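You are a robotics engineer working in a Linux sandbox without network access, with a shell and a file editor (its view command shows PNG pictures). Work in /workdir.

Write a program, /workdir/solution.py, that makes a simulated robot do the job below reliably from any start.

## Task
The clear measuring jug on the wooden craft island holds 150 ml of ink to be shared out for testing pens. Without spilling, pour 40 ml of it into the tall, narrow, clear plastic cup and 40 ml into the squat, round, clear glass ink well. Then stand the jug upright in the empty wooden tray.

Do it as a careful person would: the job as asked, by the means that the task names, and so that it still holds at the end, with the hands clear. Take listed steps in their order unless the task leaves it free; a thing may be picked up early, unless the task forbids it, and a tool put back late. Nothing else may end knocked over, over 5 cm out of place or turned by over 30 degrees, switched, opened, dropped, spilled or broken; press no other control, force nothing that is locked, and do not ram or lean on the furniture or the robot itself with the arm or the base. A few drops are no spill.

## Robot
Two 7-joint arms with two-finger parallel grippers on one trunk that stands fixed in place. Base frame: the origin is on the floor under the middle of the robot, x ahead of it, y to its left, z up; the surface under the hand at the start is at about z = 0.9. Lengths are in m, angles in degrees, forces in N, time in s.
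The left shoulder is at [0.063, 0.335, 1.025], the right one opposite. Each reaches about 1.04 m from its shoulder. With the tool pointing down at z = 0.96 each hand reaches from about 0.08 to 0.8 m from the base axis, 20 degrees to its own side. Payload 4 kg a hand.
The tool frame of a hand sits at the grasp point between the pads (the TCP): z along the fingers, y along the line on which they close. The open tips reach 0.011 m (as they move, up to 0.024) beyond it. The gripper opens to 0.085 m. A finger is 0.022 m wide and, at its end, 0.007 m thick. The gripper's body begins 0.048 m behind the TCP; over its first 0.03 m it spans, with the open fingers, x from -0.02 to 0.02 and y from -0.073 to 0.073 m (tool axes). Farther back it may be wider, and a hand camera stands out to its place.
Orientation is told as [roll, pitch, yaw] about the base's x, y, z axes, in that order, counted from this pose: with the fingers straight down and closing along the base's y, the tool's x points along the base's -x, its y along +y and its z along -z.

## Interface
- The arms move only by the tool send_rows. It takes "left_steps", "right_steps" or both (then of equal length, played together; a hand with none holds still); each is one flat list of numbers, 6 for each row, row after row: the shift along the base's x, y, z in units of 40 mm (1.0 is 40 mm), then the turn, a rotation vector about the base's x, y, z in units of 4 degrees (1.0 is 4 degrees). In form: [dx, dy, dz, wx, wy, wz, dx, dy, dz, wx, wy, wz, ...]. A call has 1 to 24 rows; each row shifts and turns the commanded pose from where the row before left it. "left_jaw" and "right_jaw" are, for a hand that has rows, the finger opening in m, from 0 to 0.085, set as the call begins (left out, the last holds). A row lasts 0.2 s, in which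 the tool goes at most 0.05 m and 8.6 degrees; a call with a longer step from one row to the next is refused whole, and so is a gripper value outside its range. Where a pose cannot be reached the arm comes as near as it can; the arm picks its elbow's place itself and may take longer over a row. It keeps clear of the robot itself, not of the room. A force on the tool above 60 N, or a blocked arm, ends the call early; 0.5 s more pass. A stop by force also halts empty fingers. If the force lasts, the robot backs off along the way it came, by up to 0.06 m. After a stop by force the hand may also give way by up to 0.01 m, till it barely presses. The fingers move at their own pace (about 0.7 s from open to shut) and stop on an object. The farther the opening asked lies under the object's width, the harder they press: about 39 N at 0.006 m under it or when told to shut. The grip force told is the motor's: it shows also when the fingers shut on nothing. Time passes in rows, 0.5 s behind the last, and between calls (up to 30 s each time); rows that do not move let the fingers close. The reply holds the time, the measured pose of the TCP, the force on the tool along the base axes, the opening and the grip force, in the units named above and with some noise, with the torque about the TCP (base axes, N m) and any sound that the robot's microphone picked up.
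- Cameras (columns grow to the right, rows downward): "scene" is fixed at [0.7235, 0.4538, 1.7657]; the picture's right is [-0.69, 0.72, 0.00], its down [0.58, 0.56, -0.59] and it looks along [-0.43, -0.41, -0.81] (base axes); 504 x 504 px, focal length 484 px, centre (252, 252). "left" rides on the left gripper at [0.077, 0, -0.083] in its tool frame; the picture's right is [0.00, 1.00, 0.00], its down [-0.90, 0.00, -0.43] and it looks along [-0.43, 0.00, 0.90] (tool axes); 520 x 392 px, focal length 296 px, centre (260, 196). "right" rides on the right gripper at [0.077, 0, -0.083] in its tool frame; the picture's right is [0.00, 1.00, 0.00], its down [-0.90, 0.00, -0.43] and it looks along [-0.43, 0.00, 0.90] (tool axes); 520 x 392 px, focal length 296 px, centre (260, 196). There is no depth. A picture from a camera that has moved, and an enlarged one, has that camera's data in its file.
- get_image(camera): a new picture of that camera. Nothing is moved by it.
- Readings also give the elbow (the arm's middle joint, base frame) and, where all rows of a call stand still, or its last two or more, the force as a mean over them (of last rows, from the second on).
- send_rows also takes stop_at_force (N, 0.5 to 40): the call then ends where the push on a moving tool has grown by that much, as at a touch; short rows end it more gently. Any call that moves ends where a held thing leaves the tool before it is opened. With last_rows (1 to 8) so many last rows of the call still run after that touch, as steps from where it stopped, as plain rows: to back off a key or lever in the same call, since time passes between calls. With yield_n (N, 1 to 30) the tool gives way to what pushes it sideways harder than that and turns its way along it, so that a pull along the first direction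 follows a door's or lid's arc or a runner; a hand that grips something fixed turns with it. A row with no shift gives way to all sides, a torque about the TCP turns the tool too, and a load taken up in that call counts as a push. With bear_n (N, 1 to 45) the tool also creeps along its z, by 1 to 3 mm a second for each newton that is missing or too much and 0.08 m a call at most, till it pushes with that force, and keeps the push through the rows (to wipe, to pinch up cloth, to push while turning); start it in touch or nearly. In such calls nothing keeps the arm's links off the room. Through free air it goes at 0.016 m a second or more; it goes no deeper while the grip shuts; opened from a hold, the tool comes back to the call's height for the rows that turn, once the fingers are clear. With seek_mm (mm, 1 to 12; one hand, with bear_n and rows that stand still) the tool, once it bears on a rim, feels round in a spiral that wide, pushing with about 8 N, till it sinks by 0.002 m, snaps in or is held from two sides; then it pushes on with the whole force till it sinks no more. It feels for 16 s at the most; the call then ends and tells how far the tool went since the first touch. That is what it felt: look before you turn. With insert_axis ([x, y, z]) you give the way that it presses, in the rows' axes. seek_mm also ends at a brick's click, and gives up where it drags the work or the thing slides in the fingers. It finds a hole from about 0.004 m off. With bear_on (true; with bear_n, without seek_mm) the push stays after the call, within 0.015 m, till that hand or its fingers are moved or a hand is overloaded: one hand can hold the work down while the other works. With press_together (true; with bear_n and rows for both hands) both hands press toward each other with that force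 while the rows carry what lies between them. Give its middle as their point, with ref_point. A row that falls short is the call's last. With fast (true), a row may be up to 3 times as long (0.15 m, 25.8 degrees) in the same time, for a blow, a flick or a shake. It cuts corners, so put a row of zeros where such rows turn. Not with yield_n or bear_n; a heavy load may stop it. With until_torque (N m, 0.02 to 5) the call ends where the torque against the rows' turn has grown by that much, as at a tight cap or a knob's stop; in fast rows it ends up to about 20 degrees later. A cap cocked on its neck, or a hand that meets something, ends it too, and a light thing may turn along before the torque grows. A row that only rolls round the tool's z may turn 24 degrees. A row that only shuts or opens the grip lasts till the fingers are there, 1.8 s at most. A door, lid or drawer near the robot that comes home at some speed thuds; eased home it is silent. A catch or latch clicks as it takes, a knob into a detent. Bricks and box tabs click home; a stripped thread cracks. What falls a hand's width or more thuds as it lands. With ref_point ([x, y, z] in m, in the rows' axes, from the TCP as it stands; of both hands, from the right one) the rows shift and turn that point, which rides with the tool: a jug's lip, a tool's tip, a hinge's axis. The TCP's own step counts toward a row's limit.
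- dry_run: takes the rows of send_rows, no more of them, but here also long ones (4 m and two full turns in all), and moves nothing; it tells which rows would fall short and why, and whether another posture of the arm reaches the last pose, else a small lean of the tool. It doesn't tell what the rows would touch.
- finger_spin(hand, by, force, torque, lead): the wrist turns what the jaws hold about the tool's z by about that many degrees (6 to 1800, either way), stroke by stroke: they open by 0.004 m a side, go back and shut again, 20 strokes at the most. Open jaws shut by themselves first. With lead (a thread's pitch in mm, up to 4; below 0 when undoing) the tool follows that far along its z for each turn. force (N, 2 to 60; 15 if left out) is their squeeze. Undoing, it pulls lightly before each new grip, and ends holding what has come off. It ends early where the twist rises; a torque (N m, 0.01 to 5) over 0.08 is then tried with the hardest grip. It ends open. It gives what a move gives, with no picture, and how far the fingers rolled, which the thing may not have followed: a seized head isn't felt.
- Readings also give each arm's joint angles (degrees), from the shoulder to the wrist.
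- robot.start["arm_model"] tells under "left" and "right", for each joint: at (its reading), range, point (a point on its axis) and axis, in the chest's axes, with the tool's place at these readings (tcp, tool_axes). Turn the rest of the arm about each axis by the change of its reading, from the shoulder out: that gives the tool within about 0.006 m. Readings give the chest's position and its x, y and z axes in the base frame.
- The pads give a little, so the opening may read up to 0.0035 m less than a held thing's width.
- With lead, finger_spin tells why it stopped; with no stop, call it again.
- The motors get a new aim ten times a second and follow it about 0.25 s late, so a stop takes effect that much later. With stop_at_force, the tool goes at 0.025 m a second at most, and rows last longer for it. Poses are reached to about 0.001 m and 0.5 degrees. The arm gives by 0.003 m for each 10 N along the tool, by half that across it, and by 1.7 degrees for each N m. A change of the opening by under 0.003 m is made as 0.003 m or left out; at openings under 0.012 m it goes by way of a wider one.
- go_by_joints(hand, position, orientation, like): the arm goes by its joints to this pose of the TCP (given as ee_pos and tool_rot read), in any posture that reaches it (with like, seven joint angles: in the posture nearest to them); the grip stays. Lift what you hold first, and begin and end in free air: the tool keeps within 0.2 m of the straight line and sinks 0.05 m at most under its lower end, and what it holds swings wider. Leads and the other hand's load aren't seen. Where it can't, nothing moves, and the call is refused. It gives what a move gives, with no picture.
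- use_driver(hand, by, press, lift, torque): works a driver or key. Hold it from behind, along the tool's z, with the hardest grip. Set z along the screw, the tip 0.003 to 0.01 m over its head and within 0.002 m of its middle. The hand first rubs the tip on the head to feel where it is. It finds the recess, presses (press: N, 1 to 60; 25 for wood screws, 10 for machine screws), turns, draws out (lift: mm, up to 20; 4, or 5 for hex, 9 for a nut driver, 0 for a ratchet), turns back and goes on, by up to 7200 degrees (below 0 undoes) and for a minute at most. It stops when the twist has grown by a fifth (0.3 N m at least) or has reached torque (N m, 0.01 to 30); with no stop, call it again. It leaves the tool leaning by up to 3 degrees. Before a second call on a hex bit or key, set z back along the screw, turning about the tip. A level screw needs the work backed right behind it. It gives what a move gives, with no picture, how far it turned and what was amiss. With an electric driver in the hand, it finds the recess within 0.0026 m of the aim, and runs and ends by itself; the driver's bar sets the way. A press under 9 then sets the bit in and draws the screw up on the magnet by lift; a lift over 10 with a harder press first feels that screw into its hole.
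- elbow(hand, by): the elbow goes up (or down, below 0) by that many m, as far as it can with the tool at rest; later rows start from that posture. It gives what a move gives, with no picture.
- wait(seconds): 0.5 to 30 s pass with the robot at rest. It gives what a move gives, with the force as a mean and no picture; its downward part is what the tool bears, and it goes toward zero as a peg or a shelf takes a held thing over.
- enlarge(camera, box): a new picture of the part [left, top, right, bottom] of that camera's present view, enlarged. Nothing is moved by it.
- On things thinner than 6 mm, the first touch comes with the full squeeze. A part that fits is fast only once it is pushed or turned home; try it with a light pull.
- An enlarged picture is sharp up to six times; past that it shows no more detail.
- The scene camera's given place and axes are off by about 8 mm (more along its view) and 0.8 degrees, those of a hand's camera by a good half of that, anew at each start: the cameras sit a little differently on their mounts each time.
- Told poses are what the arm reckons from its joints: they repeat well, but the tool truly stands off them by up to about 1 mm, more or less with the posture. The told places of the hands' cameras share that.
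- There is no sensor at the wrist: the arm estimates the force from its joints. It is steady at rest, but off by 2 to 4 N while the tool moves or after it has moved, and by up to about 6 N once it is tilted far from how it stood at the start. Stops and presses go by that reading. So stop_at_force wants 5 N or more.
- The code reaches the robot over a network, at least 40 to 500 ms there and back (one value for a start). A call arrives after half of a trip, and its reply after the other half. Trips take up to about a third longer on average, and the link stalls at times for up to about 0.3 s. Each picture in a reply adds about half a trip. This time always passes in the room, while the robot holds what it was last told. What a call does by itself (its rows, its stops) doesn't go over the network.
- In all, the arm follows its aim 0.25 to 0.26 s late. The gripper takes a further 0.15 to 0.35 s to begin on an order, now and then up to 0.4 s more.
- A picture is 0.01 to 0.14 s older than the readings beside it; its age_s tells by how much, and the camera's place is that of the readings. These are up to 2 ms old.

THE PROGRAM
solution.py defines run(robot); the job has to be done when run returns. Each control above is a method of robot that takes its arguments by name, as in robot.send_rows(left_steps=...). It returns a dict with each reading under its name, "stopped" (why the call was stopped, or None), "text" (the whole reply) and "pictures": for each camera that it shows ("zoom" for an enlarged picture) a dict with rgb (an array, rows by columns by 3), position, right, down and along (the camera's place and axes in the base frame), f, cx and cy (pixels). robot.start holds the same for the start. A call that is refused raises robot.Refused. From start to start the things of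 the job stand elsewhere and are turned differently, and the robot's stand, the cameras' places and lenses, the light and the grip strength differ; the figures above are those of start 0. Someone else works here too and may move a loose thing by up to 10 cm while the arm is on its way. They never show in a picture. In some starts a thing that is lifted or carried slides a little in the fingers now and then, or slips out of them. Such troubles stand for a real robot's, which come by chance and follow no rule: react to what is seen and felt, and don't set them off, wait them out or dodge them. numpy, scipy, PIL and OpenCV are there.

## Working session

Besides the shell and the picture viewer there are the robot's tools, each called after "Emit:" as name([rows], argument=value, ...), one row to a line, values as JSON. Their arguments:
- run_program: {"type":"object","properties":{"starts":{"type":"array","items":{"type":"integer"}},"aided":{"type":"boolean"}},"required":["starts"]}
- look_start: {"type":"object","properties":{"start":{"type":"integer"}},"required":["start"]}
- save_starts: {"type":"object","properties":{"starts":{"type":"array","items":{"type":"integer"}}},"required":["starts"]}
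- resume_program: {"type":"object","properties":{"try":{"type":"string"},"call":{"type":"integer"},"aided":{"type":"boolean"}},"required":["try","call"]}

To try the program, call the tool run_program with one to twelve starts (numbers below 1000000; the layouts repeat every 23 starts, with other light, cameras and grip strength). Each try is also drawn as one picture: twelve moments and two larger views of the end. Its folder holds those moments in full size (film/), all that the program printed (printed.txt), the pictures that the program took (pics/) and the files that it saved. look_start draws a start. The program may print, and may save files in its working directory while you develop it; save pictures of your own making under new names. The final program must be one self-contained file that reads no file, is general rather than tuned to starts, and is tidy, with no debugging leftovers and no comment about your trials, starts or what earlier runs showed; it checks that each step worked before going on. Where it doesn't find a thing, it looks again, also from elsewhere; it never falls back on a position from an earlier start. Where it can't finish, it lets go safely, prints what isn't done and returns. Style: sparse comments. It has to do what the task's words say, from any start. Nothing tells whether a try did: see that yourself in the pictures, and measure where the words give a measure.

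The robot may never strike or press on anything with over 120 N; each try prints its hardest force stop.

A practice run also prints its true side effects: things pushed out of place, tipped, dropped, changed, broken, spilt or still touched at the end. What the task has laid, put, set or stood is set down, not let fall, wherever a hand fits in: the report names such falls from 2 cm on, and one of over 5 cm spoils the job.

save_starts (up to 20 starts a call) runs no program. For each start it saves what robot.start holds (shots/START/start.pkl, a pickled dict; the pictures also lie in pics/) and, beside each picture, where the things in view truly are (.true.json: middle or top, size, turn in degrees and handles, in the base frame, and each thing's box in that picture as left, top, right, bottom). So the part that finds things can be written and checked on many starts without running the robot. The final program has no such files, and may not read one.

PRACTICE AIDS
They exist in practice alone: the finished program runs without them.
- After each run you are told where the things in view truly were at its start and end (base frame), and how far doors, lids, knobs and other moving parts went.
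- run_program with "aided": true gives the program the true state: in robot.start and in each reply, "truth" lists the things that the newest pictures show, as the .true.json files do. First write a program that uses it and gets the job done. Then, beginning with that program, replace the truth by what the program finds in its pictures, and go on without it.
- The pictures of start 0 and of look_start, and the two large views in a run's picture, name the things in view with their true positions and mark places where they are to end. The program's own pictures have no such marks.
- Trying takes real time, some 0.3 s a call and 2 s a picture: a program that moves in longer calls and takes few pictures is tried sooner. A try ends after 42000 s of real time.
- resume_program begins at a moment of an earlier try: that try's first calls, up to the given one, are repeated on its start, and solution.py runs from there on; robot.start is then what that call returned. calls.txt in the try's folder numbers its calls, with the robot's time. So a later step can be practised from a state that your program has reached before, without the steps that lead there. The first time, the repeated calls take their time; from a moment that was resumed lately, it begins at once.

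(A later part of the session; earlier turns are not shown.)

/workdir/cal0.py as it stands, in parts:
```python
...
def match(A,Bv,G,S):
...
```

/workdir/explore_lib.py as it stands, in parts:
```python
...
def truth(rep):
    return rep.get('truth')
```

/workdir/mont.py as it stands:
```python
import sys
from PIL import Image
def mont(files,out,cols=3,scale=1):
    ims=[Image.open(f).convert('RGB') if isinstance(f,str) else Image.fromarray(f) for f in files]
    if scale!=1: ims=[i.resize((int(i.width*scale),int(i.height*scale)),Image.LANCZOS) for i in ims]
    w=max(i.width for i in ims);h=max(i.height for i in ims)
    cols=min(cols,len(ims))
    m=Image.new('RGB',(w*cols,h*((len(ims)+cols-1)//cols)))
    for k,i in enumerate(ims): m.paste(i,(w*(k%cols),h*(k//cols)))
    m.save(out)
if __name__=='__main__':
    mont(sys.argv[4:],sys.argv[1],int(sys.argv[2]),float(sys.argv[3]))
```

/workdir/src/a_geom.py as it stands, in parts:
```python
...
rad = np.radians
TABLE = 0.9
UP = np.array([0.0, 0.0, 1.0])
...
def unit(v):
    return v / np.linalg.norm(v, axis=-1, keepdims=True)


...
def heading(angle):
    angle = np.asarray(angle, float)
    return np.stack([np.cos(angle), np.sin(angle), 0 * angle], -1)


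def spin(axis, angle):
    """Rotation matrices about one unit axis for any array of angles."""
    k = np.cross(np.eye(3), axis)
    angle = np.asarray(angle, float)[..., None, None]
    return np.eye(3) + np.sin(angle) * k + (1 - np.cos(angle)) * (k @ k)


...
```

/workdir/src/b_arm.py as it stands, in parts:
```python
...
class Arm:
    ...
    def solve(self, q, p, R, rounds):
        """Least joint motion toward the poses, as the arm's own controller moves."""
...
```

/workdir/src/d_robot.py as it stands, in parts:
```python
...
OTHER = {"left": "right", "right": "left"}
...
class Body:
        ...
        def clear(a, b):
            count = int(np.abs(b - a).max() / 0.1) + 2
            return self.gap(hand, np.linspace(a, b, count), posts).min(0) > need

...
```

View /workdir/tmp/m.png

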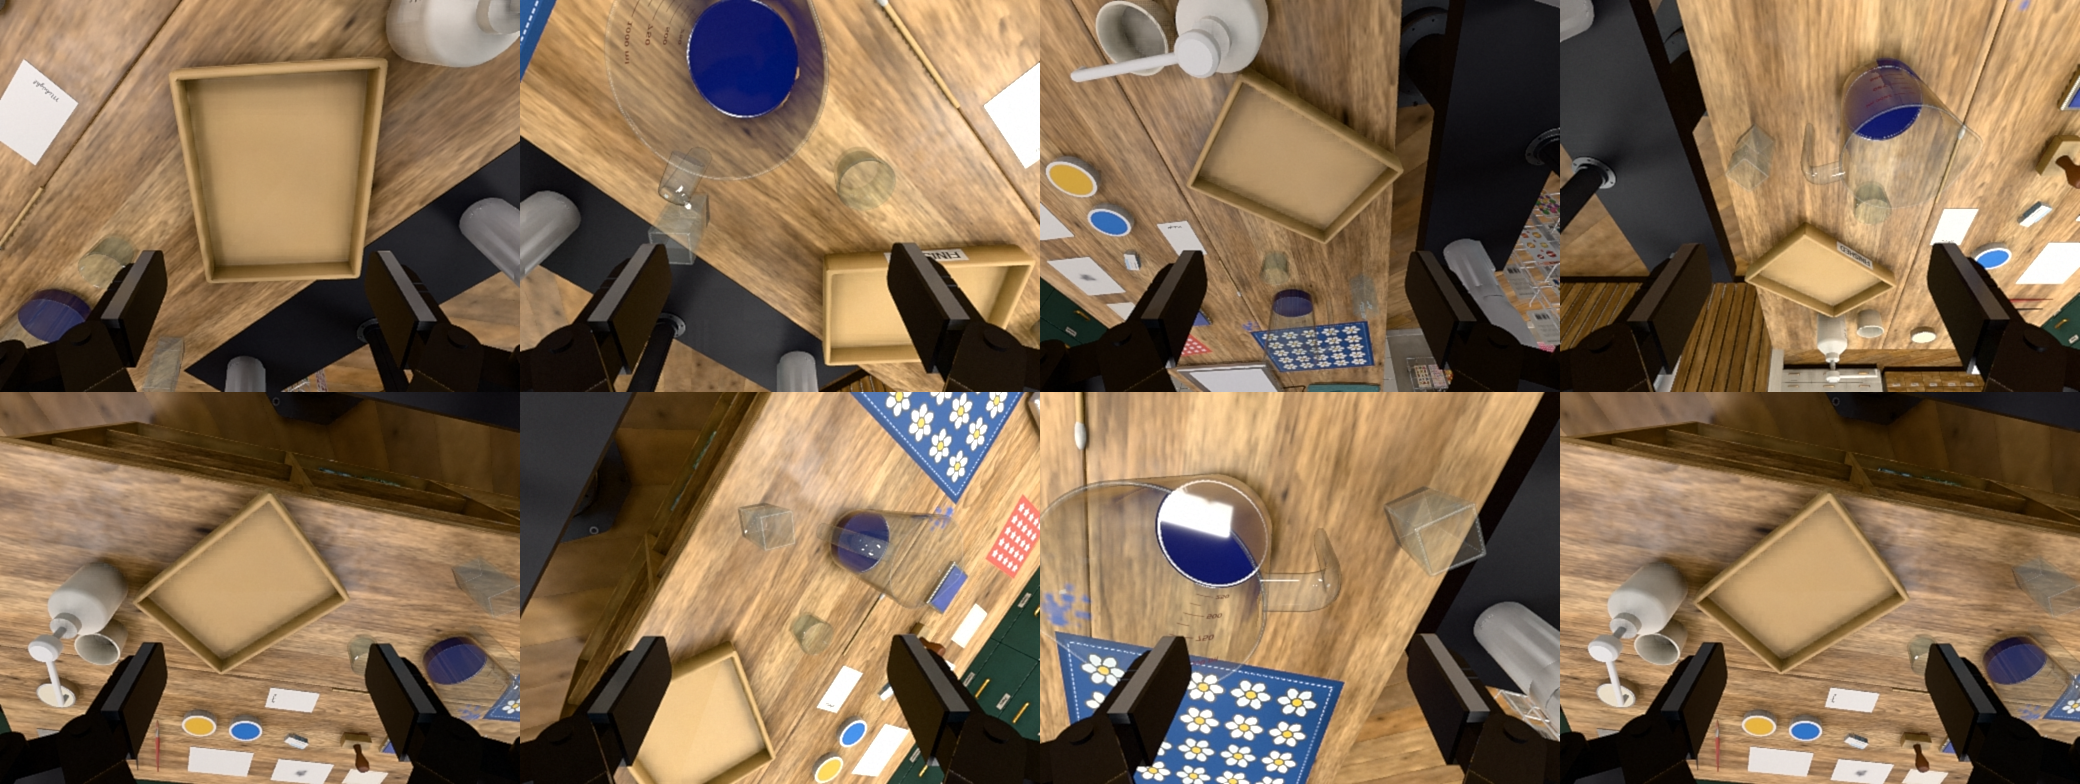

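```bash
cd /workdir && cat > src/e_view.py <<'E'


# ---------------------------------------------------------------- cameras

class View:
    """One picture from a hand's camera; mount is that camera's error, shared by all its pictures."""

    def __init__(self, picture, mount):
        self.rgb, self.mount = picture["rgb"], mount
        self.f, self.centre = picture["f"], np.array([picture["cx"], picture["cy"]]) - 0.5
        self.told_eye = np.array(picture["position"])
        self.told_axes = Rotation.from_matrix(np.c_[picture["right"], picture["down"], picture["along"]]).as_matrix()
        self.log = np.log(self.rgb.astype(np.float32) + 12)

    @property
    def eye(self):
        return self.told_eye + self.told_axes @ self.mount[:3]

    @property
    def axes(self):
        return self.told_axes @ cv2.Rodrigues(self.mount[3:])[0]

    def project(self, points):
        d = (points - self.eye) @ self.axes
        return self.centre + self.f * d[..., :2] / np.maximum(d[..., 2:], 0.01)

    def back(self, pixels, z):
        ray = np.concatenate([(pixels - self.centre) / self.f, np.ones_like(pixels[..., :1])], -1) @ self.axes.T
        return self.eye + ray * (z - self.eye[2]) / ray[..., 2:]

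    def scale(self, point):
        """Pixels to the metre at a point."""
        return self.f / max((point - self.eye) @ self.axes[:, 2], 0.01)

    def shows(self, pixels, margin=2):
        """Whether the pixels are in the picture and clear of the open fingers."""
        x, y = np.moveaxis((pixels - self.centre) / self.f, -1, 0)
        inside = (pixels > margin) & (pixels < np.array(self.rgb.shape[1::-1]) - 1 - margin)
        return inside.all(-1) & ((y < 0.13) | (np.abs(x) < 0.27))


def sample(image, pixels):
    pixels = np.asarray(pixels, np.float32)
    flat = pixels.reshape(-1, pixels.shape[-2], 2)
    values = cv2.remap(image, flat, None, cv2.INTER_LINEAR, borderMode=cv2.BORDER_REPLICATE)
    return values.reshape(pixels.shape[:-1] + image.shape[2:])


def blur(image, sigma):
    return cv2.GaussianBlur(image, (0, 0), sigma)


def grid(xs, ys, z=TABLE):
    return np.stack(np.broadcast_arrays(xs[:, None], ys[None, :], z), -1)


def grain_matches(a, b, search):
    """Cells of one flattened picture of the table and the cells of another that show the same grain."""
    (image_a, seen_a), (image_b, seen_b) = a, b
    half, pairs = 15, []
    reach = half + search
    for i, j in np.argwhere((seen_a & seen_b)[::16, ::16]) * 16:
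        if min(i, j, image_a.shape[0] - 1 - i, image_a.shape[1] - 1 - j) < reach:
            continue
        score = cv2.matchTemplate(image_b[i - reach:i + reach + 1, j - reach:j + reach + 1],
                                  image_a[i - half:i + half + 1, j - half:j + half + 1], cv2.TM_CCOEFF_NORMED)
        _, best, _, (x, y) = cv2.minMaxLoc(score)
        if best < 0.75 or not (0 < x < 2 * search and 0 < y < 2 * search):
            continue
        c = score[y - 1:y + 2, x - 1:x + 2]
        mixed = (c[2, 2] + c[0, 0] - c[2, 0] - c[0, 2]) / 4
        curve = np.array([[c[2, 1] + c[0, 1] - 2 * best, mixed], [mixed, c[1, 2] + c[1, 0] - 2 * best]])
        if np.linalg.eigvalsh(curve)[1] < -0.01:
            nudge = -np.linalg.solve(curve, [c[2, 1] - c[0, 1], c[1, 2] - c[1, 0]]) / 2
            pairs.append([[i, j], np.array([i + y, j + x]) - search + np.clip(nudge, -1, 1)])
    return np.array(pairs, float)


def calibrate(views, mounts):
    """Correct the mounts until all views agree on the table's grain; gives the disagreement left."""
    cell, corner = 0.0015, np.array([0.2, -0.55])
    table = grid(corner[0] + cell * np.arange(440), corner[1] + cell * np.arange(760))
    spread = np.tile([0.004] * 3 + [0.008] * 3, len(mounts))

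    def flatten(view):
        pixels, grey = view.project(table), view.log.mean(2)
        flat = sample(grey, pixels)
        seen = view.shows(pixels) & (flat > np.log(55)) & (unit(view.eye - table)[..., 2] > 0.4)
        return blur(flat, 0.9) - blur(flat, 4), ndimage.minimum_filter(seen, 33)

    def misfit(x):
        for mount, values in zip(mounts, (x * spread).reshape(-1, 6)):
            mount[:] = values
        gaps = [(a.back(in_a, TABLE) - b.back(in_b, TABLE))[:, :2].ravel() for a, b, in_a, in_b in matches]
        return np.concatenate(gaps + [x * 0.0005]) / 0.0005

    for search in (16, 5, 3):
        flats, matches = [flatten(view) for view in views], []
        for i, a in enumerate(views):
            for j, b in enumerate(views[:i]):
                pairs = grain_matches(flats[i], flats[j], search)
                if len(pairs) > 3:
                    points = np.dstack([corner + cell * pairs, np.full(pairs.shape[:2], TABLE)])
                    matches.append((a, b, a.project(points[:, 0]), b.project(points[:, 1])))
        if sum(len(match[2]) for match in matches) < 60:
            return np.inf
        fit = least_squares(misfit, np.concatenate(mounts) / spread, loss="soft_l1" if search > 5 else "cauchy")
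        left = np.median(np.abs(misfit(fit.x))) * 0.0005
    return left
E
cat > lab.py <<'E'
import glob,pickle,time,os,sys
for f in sorted(glob.glob('/workdir/src/*.py')): exec(compile(open(f).read(),f,'exec'))
from mont import mont
np.set_printoptions(linewidth=200,suppress=True,precision=3)
def load(run):
    L=pickle.load(open(run+'/log.pkl','rb')); M={h:np.zeros(6) for h in OTHER}; V=[]; T={}; st=L[0][2]
    for tag,k,r in L:
        if 'left_ee_pos' in r: st=r
        for t in r.get('truth',[]): T[t['name']]=t
        for c,p in r.get('pictures',{}).items():
            h=k['camera'] if c=='zoom' else c
            if h=='scene': continue
            v=View(p,M[h]); v.tag=tag.split(':')[-1]; v.hand=h; v.zoom=c=='zoom'; v.truth=dict(T); v.state=st; V.append(v)
    if os.path.exists(run+'/mount.pkl'):
        for h,m in pickle.load(open(run+'/mount.pkl','rb')).items(): M[h][:]=m
    return V,M
def survey(V): return [v for v in V if not v.zoom and v.tag in('start','s0','s1','s2')]
def jugtruth(T):
    j=T['measuring jug']; yaw=rad(j['yaw']); J=np.array(j['centre'])-.0135*heading(yaw); J[2]=TABLE; return J,yaw
RUNS=sorted(glob.glob('runs/011_*'))
E
cat > tmp/c1.py <<'E'
exec(open('lab.py').read())
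for run in RUNS:
    V,M=load(run); t=time.time()
    for m in M.values(): m[:]=0
    e=calibrate(survey(V),list(M.values())); pickle.dump(M,open(run+'/mount.pkl','wb'))
    s=' '.join(str(np.r_[m[:3]*1000,np.degrees(m[3:])].round(2)) for m in M.values())
    full={h:m.copy() for h,m in M.items()}
    for m in M.values(): m[:]=0
    calibrate([v for v in V if not v.zoom and v.tag in('s1','s2','pre','start')],list(M.values()))
    print(run[-2:],round(e*1000,2),s,round(time.time()-t,1),'diff',np.abs(np.array([M[h]-full[h] for h in M]).reshape(-1,3)).max(1)*[1000,57,1000,57])
E
python3 tmp/c1.py
```

```text
23 0.3 [-2.47 -1.14 10.02  0.62 -0.06 -0.06] [ 0.43  3.9   9.53 -0.14 -0.08  0.52] 5.0 diff [0.652 0.047 0.841 0.082]
24 0.3 [-3.61 -5.99  5.6  -0.14  0.46  0.12] [-5.17 -8.07 -5.5  -0.05  0.01 -0.06] 4.6 diff [1.969 0.198 1.451 0.124]
25 0.26 [ 0.28  4.92  0.96  0.13 -0.4  -0.16] [-1.72 -2.28  3.3   0.09  0.38  0.07] 5.1 diff [1.402 0.133 0.48  0.048]
26 0.3 [ 1.1  -1.15  0.53 -0.19  0.14 -0.3 ] [1.01 3.   5.19 0.09 0.25 0.1 ] 4.3 diff [1.709 0.187 1.652 0.153]
27 0.38 [ 1.27  3.21  4.01 -0.42 -0.3   0.29] [-1.7  -0.09 -7.49  0.46 -0.19 -0.33] 5.0 diff [0.661 0.095 1.23  0.094]
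28 0.37 [ 0.69  0.47  0.44  0.09 -0.28  0.39] [ 3.47  1.5  -1.51  0.19 -0.48  0.83] 4.0 diff [1.804 0.201 1.113 0.11 ]
29 0.38 [  2.3   -6.41 -12.04  -0.19  -0.31   0.38] [  2.2    1.96 -17.74   0.51   0.14  -0.06] 4.6 diff [0.971 0.083 0.733 0.055]
32 0.19 [-1.81 -1.67 -0.86  0.11  0.51 -0.29] [-0.65  3.48 -2.6  -0.15 -0.09  0.07] 3.8 diff [1.676 0.178 1.484 0.124]
33 0.25 [-2.21  2.61 -5.08 -0.52 -0.06 -0.1 ] [-2.65  1.33  5.13 -0.06 -0.02  0.15] 5.2 diff [0.158 0.03  1.178 0.109]
34 0.24 [ 0.59  6.43 10.71 -0.8   0.33 -0.33] [ 0.86 -3.16 -0.73  0.28  0.02 -0.22] 5.1 diff [1.043 0.105 0.897 0.116]
36 0.27 [ 0.13  1.94 11.46  0.01  0.37  0.52] [-2.67  3.35 -7.61 -0.1  -0.06 -0.1 ] 4.4 diff [0.568 0.082 1.142 0.107]
41 0.33 [ 1.11  4.31 -7.17 -0.05  0.38  0.04] [ 3.78  0.32  3.93  0.33 -0.24  0.28] 4.0 diff [0.586 0.074 0.624 0.054]
```

```bash
cd /workdir && sed -i 's/spread = np.tile(\[0.004\] \* 3 + \[0.008\] \* 3, len(mounts))/spread = np.tile([0.004, 0.004, 0.008, 0.008, 0.008, 0.008], len(mounts))/' src/e_view.py && cat > tmp/c2.py <<'E'
exec(open('lab.py').read())
ims=[]
for run,ks in(('runs/011_start27',(3,5,7)),('runs/011_start34',(3,4,6))):
    V,M=load(run); S=survey(V)
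    for k in ks:
        v=S[k]; L=blur(v.log,1.0); gr=L[...,1]-L[...,0]; bg=L[...,2]-L[...,1]
        f=gr-.5*bg
        m=np.median(f[100:250,150:370])
        ims+= [v.rgb,np.dstack([np.clip((f-m)*900+110,0,255).astype(np.uint8)]*3)]
mont(ims,'tmp/m.png',4,.85)
E
python3 tmp/c2.py
```

```text
(no output)
```

View /workdir/tmp/m.png

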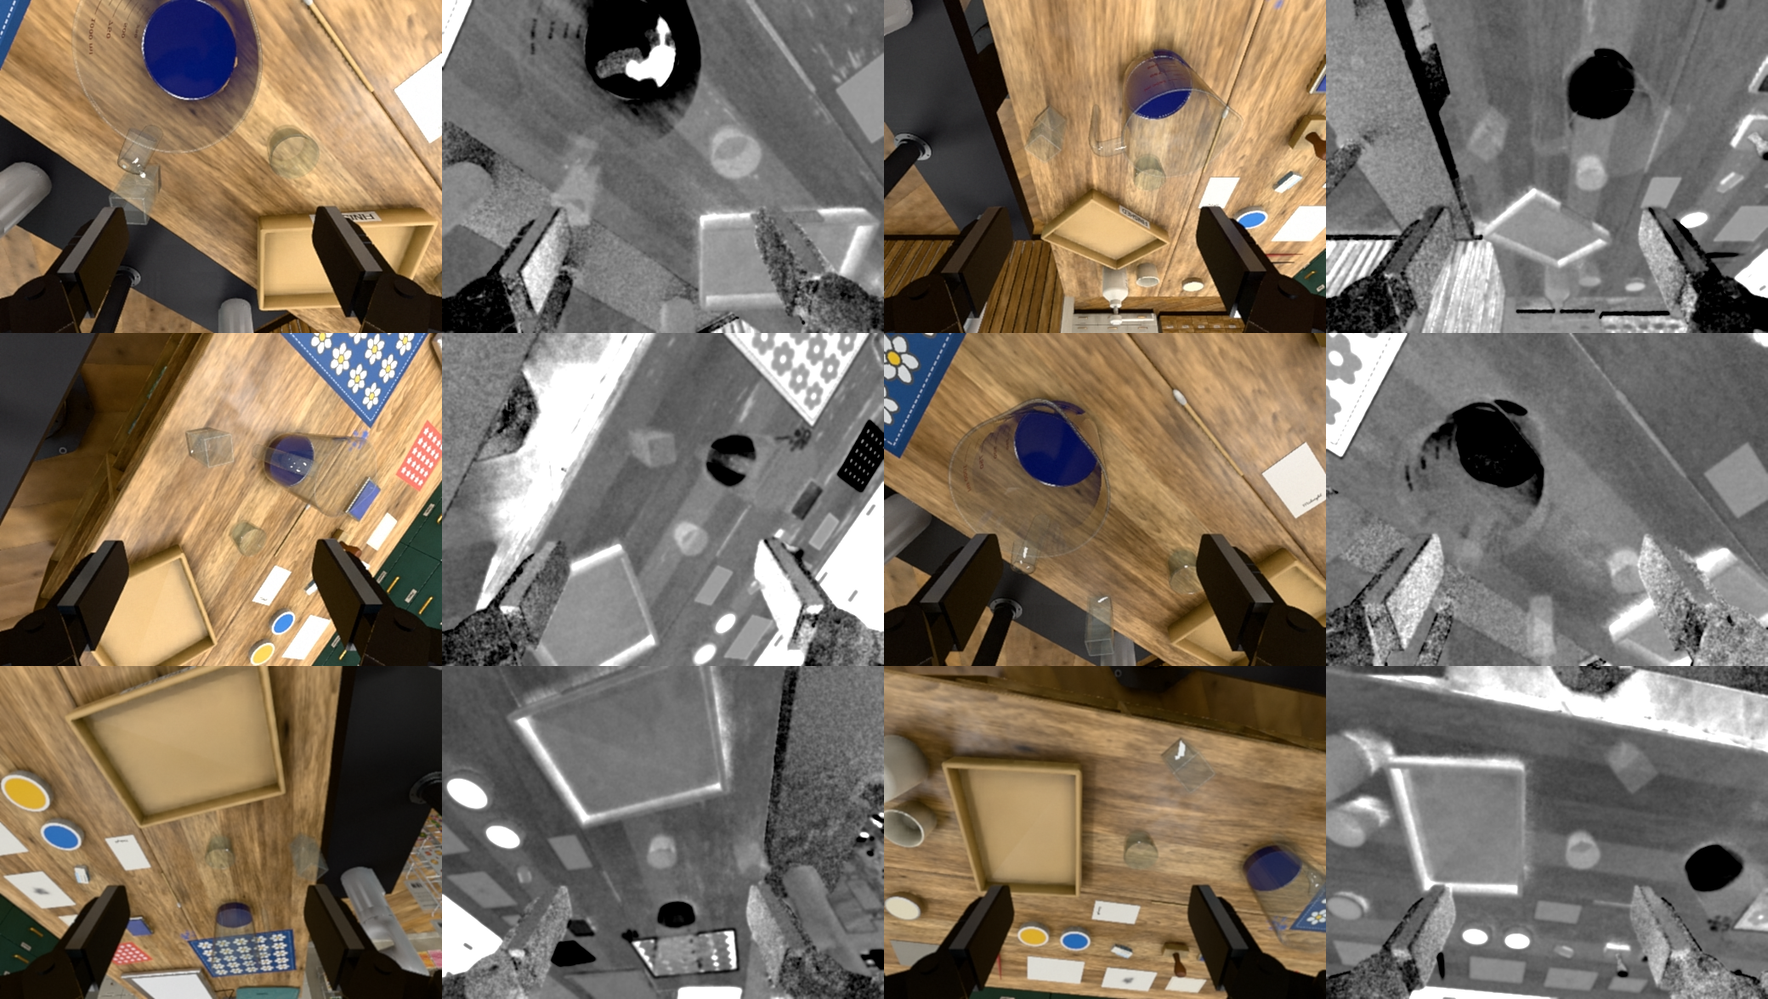

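```bash
cd /workdir && cat > tmp/c3.py <<'E'
exec(open('lab.py').read())
def verts(k,t):
    c=np.r_[t['centre'][:2],TABLE]; y=rad(t['yaw'])
    if k=='pen cup': r=.02*2**.5*heading(y+np.pi/4+np.arange(4)*np.pi/2); return np.vstack([c+r,c+r+.085*UP])
    if k=='ink well': r=heading(np.arange(24)*np.pi/12); return np.vstack([c+.026*r,c+.03*r+.045*UP])
    return c+np.array([[x,z,.011] for x in(-.1,.1) for z in(-.07,.07)])@spin(UP,y).T
D={};C=[]
for run in RUNS:
    V,M=load(run)
    for v in survey(V):
        L=blur(v.log,1.)
        for k in('pen cup','ink well','finished work tray'):
            u=v.project(verts(k,v.truth[k]))
            if not v.shows(u,8).all(): continue
            m=np.zeros(L.shape[:2],np.uint8); cv2.fillConvexPoly(m,cv2.convexHull(u.round().astype(np.int32)),1)
            inn=cv2.erode(m,np.ones((5,5)))>0; out=(cv2.dilate(m,np.ones((15,15)))>0)&~(cv2.dilate(m,np.ones((5,5)))>0)
            if k[0]=='f': u=v.project(np.array([[.45,y,.9] for y in np.linspace(-.0,.15,200)])); out=sample(L,u[v.shows(u)]) if v.shows(u).sum()>50 else None
            else: out=L[out]
            if out is None or inn.sum()<30: continue
            mo=np.median(out,0); 
            if mo[0]<4.6 or mo[0]-mo[2]<.3: continue
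            D.setdefault(k,[]).append(np.r_[np.median(L[inn],0)-mo,mo])
            if k[0]!='f':
                o=out-mo; o=o[np.abs(o).max(1)<.4]; C.append(np.cov(o.T))
Cw=np.median(C,0); print(np.sqrt(np.linalg.eigh(Cw)[0]),np.linalg.eigh(Cw)[1].T)
for k,d in D.items():
    d=np.array(d); w=np.linalg.solve(Cw+np.eye(3)*1e-5,np.median(d[:,:3],0)); w/=w[1]
    print(k,len(d),np.median(d,0),d.std(0),'lda',w)
    for w in(w,np.array([-1,1.5,-.5])/1.5,np.array([-.8,1,-.2]),np.array([-.75,1,-.3]),np.array([-1,1,0])): print('   ',w,np.percentile(d[:,:3]@w,[10,50,90]),'wood sd',np.sqrt(w@Cw@w).round(4))
E
python3 tmp/c3.py
```

```text
[  nan 0.045 0.196] [[ 0.588 -0.779  0.217]
 [-0.646 -0.291  0.705]
 [-0.487 -0.555 -0.675]]
ink well 66 [-0.148 -0.069 -0.037  5.096  4.881  4.556] [0.075 0.081 0.099 0.13  0.156 0.228] lda [-0.658  1.    -0.335]
    [-0.658  1.    -0.335] [0.022 0.034 0.054] wood sd nan
    [-0.667  1.    -0.333] [0.024 0.036 0.055] wood sd nan
    [-0.8  1.  -0.2] [0.036 0.051 0.079] wood sd nan
    [-0.75  1.   -0.3 ] [0.036 0.047 0.068] wood sd nan
    [-1  1  0] [0.051 0.069 0.11 ] wood sd 0.0163
finished work tray 28 [0.206 0.22  0.14  5.106 4.89  4.61 ] [0.106 0.126 0.188 0.143 0.17  0.237] lda [-1.031  1.    -0.146]
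    [-1.031  1.    -0.146] [-0.051 -0.013  0.001] wood sd 0.0072
    [-0.667  1.    -0.333] [0.008 0.023 0.045] wood sd nan
    [-0.8  1.  -0.2] [-0.     0.022  0.04 ] wood sd nan
    [-0.75  1.   -0.3 ] [-0.003  0.013  0.031] wood sd nan
    [-1  1  0] [-0.022  0.012  0.069] wood sd 0.0163
pen cup 48 [-0.161 -0.072  0.019  5.133  4.911  4.564] [0.05  0.064 0.1   0.117 0.138 0.191] lda [-0.583  1.    -0.39 ]
    [-0.583  1.    -0.39 ] [-0.001  0.009  0.023] wood sd nan
    [-0.667  1.    -0.333] [0.016 0.024 0.039] wood sd nan
    [-0.8  1.  -0.2] [0.041 0.054 0.068] wood sd nan
    [-0.75  1.   -0.3 ] [0.031 0.04  0.054] wood sd nan
    [-1  1  0] [0.07  0.09  0.132] wood sd 0.0163/workdir/tmp/c3.py:25: RuntimeWarning: invalid value encountered in sqrt
  Cw=np.median(C,0); print(np.sqrt(np.linalg.eigh(Cw)[0]),np.linalg.eigh(Cw)[1].T)
/workdir/tmp/c3.py:29: RuntimeWarning: invalid value encountered in sqrt
  for w in(w,np.array([-1,1.5,-.5])/1.5,np.array([-.8,1,-.2]),np.array([-.75,1,-.3]),np.array([-1,1,0])): print('   ',w,np.percentile(d[:,:3]@w,[10,50,90]),'wood sd',np.sqrt(w@Cw@w).round(4))
```

```bash
cd /workdir && cat > src/f_fit.py <<'E'


# ---------------------------------------------------------------- fitting shapes to pictures
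# A cue turns colour profiles (place on the outline, outward step, log RGB) into evidence of at most 1.

TINT = np.float32([-0.78, 1.0, -0.25])  # cancels the grain; clear things come out higher than wood


def inkiness(log):
    red, green, blue = np.moveaxis(log, -1, 0)
    return np.clip(blue - green - 1.5 * np.maximum(green - red, 0), -0.35, 0.45)


def slope(profiles, order=1):
    along = ndimage.uniform_filter1d(profiles, 3, axis=0)
    return ndimage.gaussian_filter1d(along, 2, axis=1, order=order) * 5 ** order


def soft(x, scale):
    return x / (np.abs(x) + scale)


def tint_cue(profiles):
    return soft(-slope(profiles @ TINT), 0.03)


def ink_cue(profiles):
    return soft(-slope(inkiness(profiles)), 0.4)


def edge_cue(profiles):
    return soft(np.abs(slope(profiles.mean(-1))), 0.15)


def line_cue(profiles):
    return soft(np.abs(slope(profiles.mean(-1), 2)), 0.15)


def trace(view, corners, lines):
    """Places along a shape's lines, or along its outline if it has none: (from, to, share, outward)."""
    pixels = view.project(corners)
    if lines is None:
        hull = cv2.convexHull(pixels.astype(np.float32), returnPoints=False)[:, 0]
        lines = np.c_[hull, np.roll(hull, -1)]
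    span = pixels[lines[:, 1]] - pixels[lines[:, 0]]
    length = np.linalg.norm(span, axis=1) + 1e-9
    ends = np.cumsum(length)
    at = np.linspace(0, ends[-1], int(np.clip(ends[-1] / 2, 8, 200)), endpoint=False)
    k = np.searchsorted(ends, at, side="right")
    share = (1 - (ends[k] - at) / length[k])[:, None]
    return lines[k, 0], lines[k, 1], share, span[k, ::-1] * [1, -1] / length[k, None]


def evidence(view, part, values, spread, fineness):
    """A cue's strength across a part's outline, and how far each value shifts that outline."""
    shape, lines, cue = part
    corners = shape(values)
    a, b, share, outward = trace(view, corners, lines)

    def places(corners):
        pixels = view.project(corners)
        return pixels[a] * (1 - share) + pixels[b] * share

    here = places(corners)
    step = max(0.5, fineness * view.scale(corners.mean(0)) / 2)
    shifts = np.stack([((places(shape(values + 0.05 * nudge)) - here) * outward).sum(1) / (0.05 * step)
                       for nudge in np.diag(spread)], 1)
    reach = int(min(3 * np.linalg.norm(shifts, axis=1).max(), 70)) + 8
    pixels = here[:, None] + outward[:, None] * step * np.arange(-reach, reach + 1)[:, None]
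    strength = cue(sample(view.log, pixels)) * view.shows(pixels)
    seen = view.shows(here) & ((corners[a] - view.eye) @ view.axes[:, 2] > 0.03)
    return strength[seen], shifts[seen], seen.mean()


def fit(parts, views, guess, spread, finenesses=(0.002, 0.001, 0.0005), prior=0.0):
    """The values near guess at which the parts (shape, lines, cue) match the views best, and the match."""
    random = np.random.default_rng(0)
    guess, spread = np.asarray(guess, float), np.asarray(spread, float)
    values, width, match = guess, spread, 0.0
    for fineness in finenesses:
        found = [evidence(view, part, values, width, fineness) for view in views for part in parts]
        found = [item for item in found if item[2] > 0.3]
        if not found:
            return guess, 0.0
        middle, cover = np.zeros(len(guess)), np.eye(len(guess))
        for _ in range(9):
            tries = np.vstack([middle, random.multivariate_normal(middle, cover, 60 * len(guess))])
            scores = 0
            for strength, shifts, seen in found:
                at = np.clip(tries @ shifts.T + strength.shape[1] // 2, 0, strength.shape[1] - 1.001)
                rows, low = np.arange(len(strength)), at.astype(int)
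                scores = scores + seen * (strength[rows, low] * (low + 1 - at) + strength[rows, low + 1] * (at - low)).mean(1)
            scores = scores / sum(item[2] for item in found)
            best = tries[np.argsort(prior * (((values + tries * width - guess) / spread) ** 2).sum(1) - scores)[:6 * len(guess)]]
            cover = 0.3 * cover + 0.7 * (best - middle).T @ (best - middle) / len(best)
            middle, match = best.mean(0), scores.max()
        values, width = values + middle * width, width * 0.35
    return values, match
E
cat > src/g_things.py <<'E'


# ---------------------------------------------------------------- the things

CIRCLE = heading(np.arange(48) * np.pi / 24)
SQUARE = np.array([[1, 1, 0], [-1, 1, 0], [-1, -1, 0], [1, -1, 0]], float)
REGION = grid(np.arange(0.18, 0.8, 0.004), np.arange(-0.52, 0.52, 0.004))


def placed(points, values):
    return points @ spin(UP, values[2]).T + [values[0], values[1], TABLE]


def loop(count):
    return np.c_[np.arange(count), np.roll(np.arange(count), -1)]


def seen_from_all(views, images, heights):
    """The mean of the images over each upright line of REGION."""
    total, count = 0, 1.0
    for view, image in zip(views, images):
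        for height in heights:
            pixels = view.project(REGION + height * UP)
            shown = view.shows(pixels)
            total, count = total + sample(image, pixels) * shown, count + shown
    return (total / count).astype(np.float32)


def peaks(score, allowed, count):
    top = (score == ndimage.maximum_filter(score, 7)) & allowed & (score > 0)
    return REGION[top][np.argsort(-score[top])[:count]]


def clear_look(view):
    """High where a pixel is wood seen through something clear."""
    log = blur(view.log, 1.2)
    size = max(2, int(0.009 * view.f / (view.eye[2] - TABLE)))
    small = ndimage.median_filter(log[::size, ::size], (15, 15, 1))
    change = log - cv2.resize(small, None, fx=size, fy=size)[:log.shape[0], :log.shape[1]]
    likely = (np.abs(change[..., 0] + 0.15) < 0.35) & (change @ TINT < 0.16) & (log[..., 0] > log[..., 2] + 0.1)
    return np.where(likely, np.clip(change @ TINT / 0.04, -0.5, 1), -0.2).astype(np.float32)
E
cat > tmp/c4.py <<'E'
exec(open('lab.py').read())
CUP=np.vstack([SQUARE*.02,SQUARE*.02+.085*UP]); WELL=np.vstack([CIRCLE*.026,CIRCLE*.03+.045*UP])
ims=[]
for run in RUNS:
    V,M=load(run); S=survey(V); t=time.time(); I=[clear_look(v) for v in S]; T=V[-1].truth; out=[]
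    for k,P,h in(('pen cup',CUP,.085),('ink well',WELL,.045)):
        sc=seen_from_all(S,I,h*np.array([.15,.5,.85])); sc=blur(sc,2.2)-blur(sc,9)
        if len(ims)<12: ims.append(np.dstack([np.clip(sc*400+80,0,255).astype(np.uint8)]*3))
        c=np.array(T[k]['centre']); C=peaks(sc,True,5); res=[]
        for p in C:
            part=[(lambda x:placed(P,x),None,tint_cue)]
            res.append(max((fit(part,S,[p[0],p[1],y],[.005,.005,.4],(.003,.0015)) for y in((0,.8) if h>.05 else(0,))),key=lambda r:r[1]))
        out.append(' '.join('%.2f%s'%(m,'*' if np.linalg.norm(x[:2]-c[:2])<.01 else 'o' if min(np.linalg.norm(x[:2]-T[n]['centre'][:2]) for n in('pen cup','ink well'))<.02 else '') for x,m in res))
        x,m=max(res,key=lambda r:r[1]); Z=[v for v in V if v.zoom and v.tag=='s2'+k]
        x2,m2=fit(part,S+Z,x,[.002,.002,.1],(.001,.0006))
        out.append('%s %s %.0f'%(((x[:2]-c[:2])*1000).round(1),((x2[:2]-c[:2])*1000).round(1),(np.degrees(x2[2])-T[k]['yaw']+45)%90-45))
    print(run[-2:],' | '.join(out),round(time.time()-t,1))
mont(ims,'tmp/m.png',4,1.5)
E
python3 tmp/c4.py
```

```text
23 0.33* 0.23o 0.18 0.25 0.10 | [-0.4 -0.8] [-0.3 -0.4] -4 | 0.43* 0.18o 0.13 0.08 0.19 | [ 1.  -0.1] [ 1.  -0.2] 15 0.8
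24 0.44* 0.29o 0.31 0.32 0.24 | [0.2 1.7] [0.1 1.6] 1 | 0.22o 0.21 0.47* 0.34 0.31 | [2.5 0.7] [2.8 0.5] -16 0.8
25 0.24o 0.20 0.30* 0.19 0.38 | [110.  638.1] [ 96.2 638.5] 42 | 0.44* 0.16 0.16o 0.11 0.09 | [-0.2 -0.6] [-0.5 -0.6] -35 0.8
26 0.30* 0.27o 0.24 0.11 0.18 | [-0.3 -0.5] [-0.9 -0.5] -2 | 0.17o 0.45* 0.20 0.16 0.15 | [-1.4  1.5] [-2.2  1. ] -25 0.8
27 0.36* 0.23o 0.19 0.18 0.26 | [-0.3  0.2] [-0.3  0.1] 1 | 0.19o 0.43* 0.32 0.31 0.11 | [-0.4  0.1] [-0.6 -0.2] -36 0.8
28 0.39* 0.27o 0.11 0.22 0.26 | [0.3 0.5] [ 0.2 -0. ] 0 | 0.20o 0.45* 0.14 0.15 0.16 | [0.2 0.3] [0.1 0.1] 6 0.8
29 0.36* 0.27 0.17 0.23o 0.22 | [1.9 0.9] [2.2 0.6] -1 | 0.18o 0.41* 0.10 0.19 0.31 | [1.8 2. ] [1.6 1.1] 42 0.8
32 0.36* 0.21 0.24o 0.24 0.27 | [-1.5 -0.7] [-1.7 -1.7] 2 | 0.22o 0.15 0.22 0.48* 0.13 | [-0.2 -2.3] [-0.7 -2.1] -21 0.8
33 0.31* 0.23o 0.28 0.13 0.14 | [-0.1 -0.5] [-0.4 -0.8] 2 | 0.45* 0.17o 0.12 0.16 0.13 | [-0.9 -0.4] [-0.8 -0.2] -20 0.8
34 0.33* 0.28o 0.20 0.19 0.26 | [0.4 0. ] [ 0.6 -0.6] 0 | 0.18o 0.43* 0.15 0.17 0.13 | [0.8 0.5] [0.6 0. ] -20 0.8
36 0.38* 0.35 0.26 0.24o 0.10 | [0.2 0.9] [-0.1  0.9] -1 | 0.25 0.20o 0.46* 0.22 0.14 | [0.2 1.6] [-0.1  1.4] -32 0.8
41 0.37* 0.36 0.22 0.22o 0.24 | [0.2 0.3] [0.4 0.7] -2 | 0.43* 0.19 0.17 0.22o 0.24 | [1.5 0.3] [1.2 0.4] 41 0.8
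```

View /workdir/tmp/m.png

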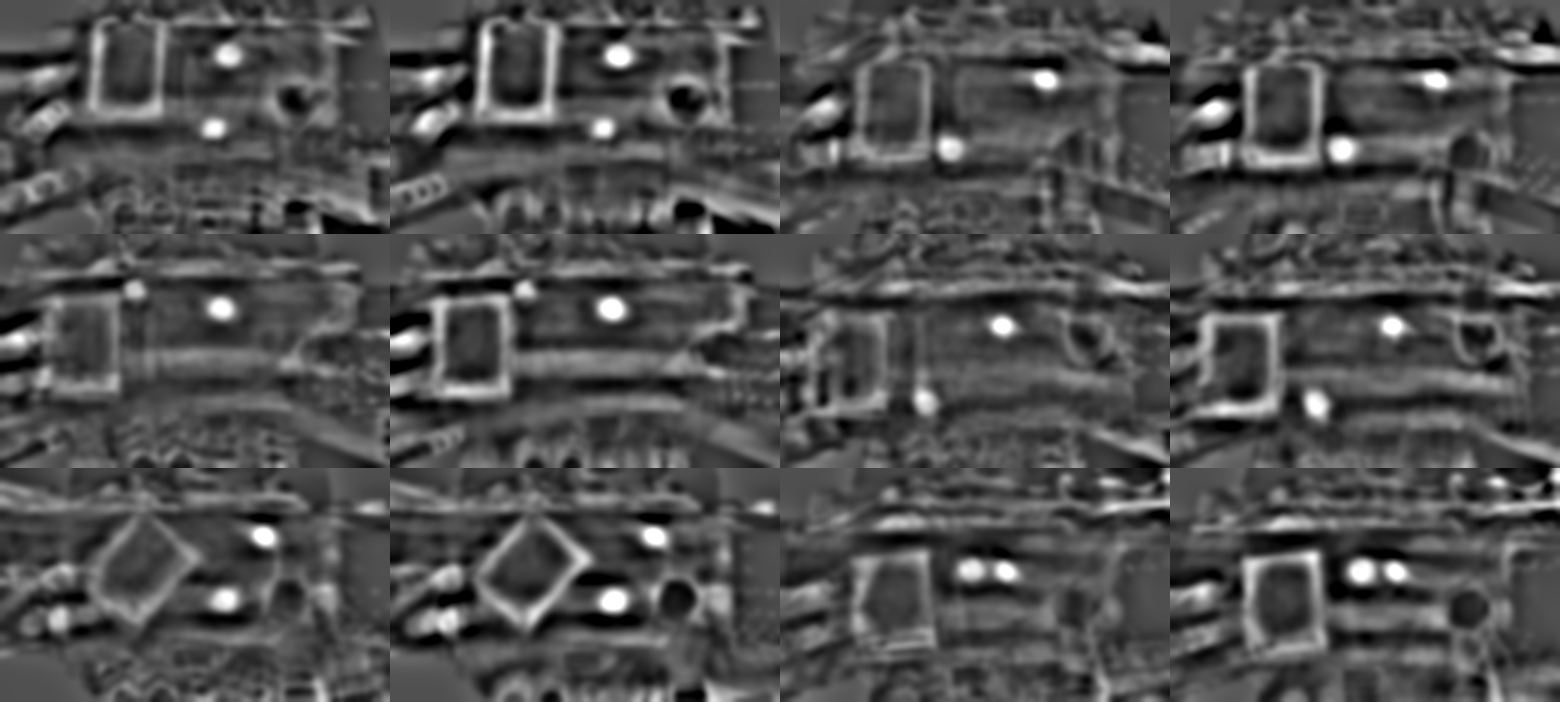

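```bash
cd /workdir && python3 - <<'E'
s=open('src/f_fit.py').read()
s=s.replace("""    return soft(-slope(profiles @ TINT), 0.03)
""","""    tint, shade = -slope(profiles @ TINT), -slope(profiles[..., 0])
    return soft(tint, 0.025) * np.exp(-(tint / 0.17) ** 2 - ((shade + 0.12) / 0.3) ** 2)
""")
s=s.replace("scores = scores / sum(item[2] for item in found)","scores = scores / (sum(item[2] for item in found) + 0.3 * len(parts))")
open('src/f_fit.py','w').write(s)
E
python3 tmp/c4.py; cat > tmp/c5.py <<'E'
exec(open('lab.py').read())
for k,B,h,r in(('pen cup',SQUARE,.085,(.02,.02)),('ink well',CIRCLE,.045,(.026,.03))):
  R=[]
  for run in RUNS:
    V,M=load(run); T=V[-1].truth; c=T[k]['centre']
    Z=[v for v in V if v.zoom and v.tag[2:]==k]
    x,m=fit([(lambda x:placed(np.vstack([B*x[3],B*x[4]+x[5]*UP]),x),None,tint_cue)],Z,[c[0],c[1],rad(T[k]['yaw']),*r,h],[.002,.002,.03,.001,.001,.002],(.001,.0006,.0004))
    R.append(np.r_[(x[:2]-c[:2])*1000,x[3:]*1000,m])
  print(k,np.median(R,0),np.std(R,0))
E
python3 tmp/c5.py
```

```text
23 0.32* 0.22o 0.17 0.20 0.09 | [-0.7 -0.7] [-0.5 -0.4] -4 | 0.41* 0.18o 0.10 0.07 0.22 | [1. 0.] [ 0.8 -0.1] 30 0.9
24 0.37* 0.26o 0.20 0.18 0.15 | [0.3 1.5] [-0.   1.5] 2 | 0.21o 0.18 0.43* 0.26 0.20 | [2.6 0.9] [2.9 0.4] 20 0.8
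25 0.23o 0.11 0.27* 0.11 0.17 | [ 0.  -0.2] [0.6 0.8] -2 | 0.42* 0.12 0.15o 0.09 0.10 | [-0.2 -1.2] [-0.4 -0.8] 30 0.8
26 0.29* 0.25o 0.20 0.10 0.06 | [-0.1 -0.5] [-0.7 -0.3] -2 | 0.16o 0.41* 0.17 0.15 0.11 | [-1.2  0.7] [-2.3  0.9] -32 0.8
27 0.34* 0.23o 0.13 0.12 0.17 | [-0.4  0.2] [-0.3 -0.2] 1 | 0.19o 0.40* 0.25 0.25 0.06 | [0.2 0.1] [-0.6 -0.2] 9 0.8
28 0.38* 0.24o 0.09 0.16 0.18 | [-0.1  0.6] [0.  0.2] 0 | 0.19o 0.41* 0.09 0.10 0.07 | [ 0.6 -0.4] [ 0.4 -0.1] 33 0.8
29 0.35* 0.17 0.16 0.22o 0.20 | [1.5 0.7] [0.8 0.7] -1 | 0.17o 0.38* 0.12 0.16 0.25 | [2.3 1.9] [1.6 1.3] 14 0.8
32 0.34* 0.16 0.21o 0.18 0.17 | [-1.4 -0.7] [-1.7 -1.7] 2 | 0.22o 0.08 0.17 0.39* 0.10 | [-1.1 -3.1] [-1.3 -2.5] 2 0.8
33 0.31* 0.22o 0.15 0.09 0.12 | [-0.2 -0.5] [-0.5 -0.8] 2 | 0.42* 0.18o 0.10 0.13 0.13 | [ 0.1 -0.3] [-0.2 -0.2] 7 0.8
34 0.31* 0.26o 0.05 0.16 0.22 | [ 0.5 -0.2] [ 0.6 -0.7] -0 | 0.16o 0.42* 0.12 0.00 0.09 | [1.3 0.4] [0.8 0.2] -32 0.8
36 0.34* 0.17 0.10 0.23o 0.10 | [0.2 1.1] [-0.1  1. ] -0 | 0.15 0.19o 0.41* 0.06 0.11 | [0.1 2.1] [-0.2  1.6] -17 0.8
41 0.35* 0.19 0.17 0.19o 0.10 | [0.5 0.6] [0.6 0.7] -1 | 0.37* 0.16 0.16 0.21o 0.19 | [1.6 0.3] [1.6 0.3] -11 0.8
pen cup [ 0.028  0.21  19.568 19.501 84.711  0.324] [0.617 0.921 0.095 0.148 0.346 0.021]
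ink well [-0.076  0.127 25.94  29.605 45.149  0.363] [1.138 0.905 0.112 0.233 0.451 0.021]
```

```bash
cd /workdir && cat >> lab.py <<'E'
def draw(v,P,lines=None,im=None,col=(255,0,0),k=2,dots=False):
    if im is None: im=cv2.resize(v.rgb,None,fx=k,fy=k,interpolation=cv2.INTER_CUBIC)
    a,b,s,_=trace(v,P,lines); u=v.project(P); u=u[a]*(1-s)+u[b]*s
    for p in (v.project(P) if dots else u[::2]): cv2.circle(im,tuple(np.clip(((p+.5)*k-.5)*16,-1e6,1e6).astype(int).tolist()),16,col,-1,cv2.LINE_AA,4)
    return im
def plane(v,origin,ax,ay,w,h,res=.00025):
    g=origin+np.arange(0,w,res)[None,:,None]*ax+np.arange(0,h,res)[:,None,None]*ay
    return sample(v.rgb,v.project(g))
E
cat > tmp/c6.py <<'E'
exec(open('lab.py').read())
ims=[]
for run in RUNS[:12]:
    V,M=load(run); J,yaw=jugtruth(V[-1].truth); A=spin(UP,yaw)
    for v in V:
        if v.zoom and (v.tag=='pre' or 'jug' in v.tag):
            e=A.T@(v.eye-J-A@[.09,0,.09]); az=np.degrees(np.arctan2(e[1],e[0])); el=np.degrees(np.arctan2(e[2],np.hypot(*e[:2])))
            if abs(abs(az)-90)<25 and el<45 and v.shows(v.project(J+np.array([[.09,0,.03],[.09,0,.13]])@A.T)).all() and len(ims)<8:
                im=plane(v,J+A@[.04,np.sign(e[1])*.011,.16],A[:,0],-UP,.08,.15,.0002)
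                for x in range(0,400,50): im[::6,x]=(255,0,0)
                for x in range(0,750,50): im[x,::6]=(255,0,0)
                ims.append(im); print(run,v.tag,round(az),round(el),round(v.scale(J)/1000,1))
mont(ims[:5],'tmp/m.png',5)
V,M=load(RUNS[0]); V2,_=load(RUNS[5]); V3,_=load(RUNS[9])
mont([v.rgb for W in(V,V2,V3) for v in W if v.tag=='pre' and v.zoom],'tmp/m2.png',3)
E
python3 tmp/c6.py
```

```text
runs/011_start24 s2measuring jug -92 37 1.4
runs/011_start27 s1measuring jug 70 24 1.5
runs/011_start29 s1measuring jug -115 22 1.5
runs/011_start32 s1measuring jug 82 21 1.5
```

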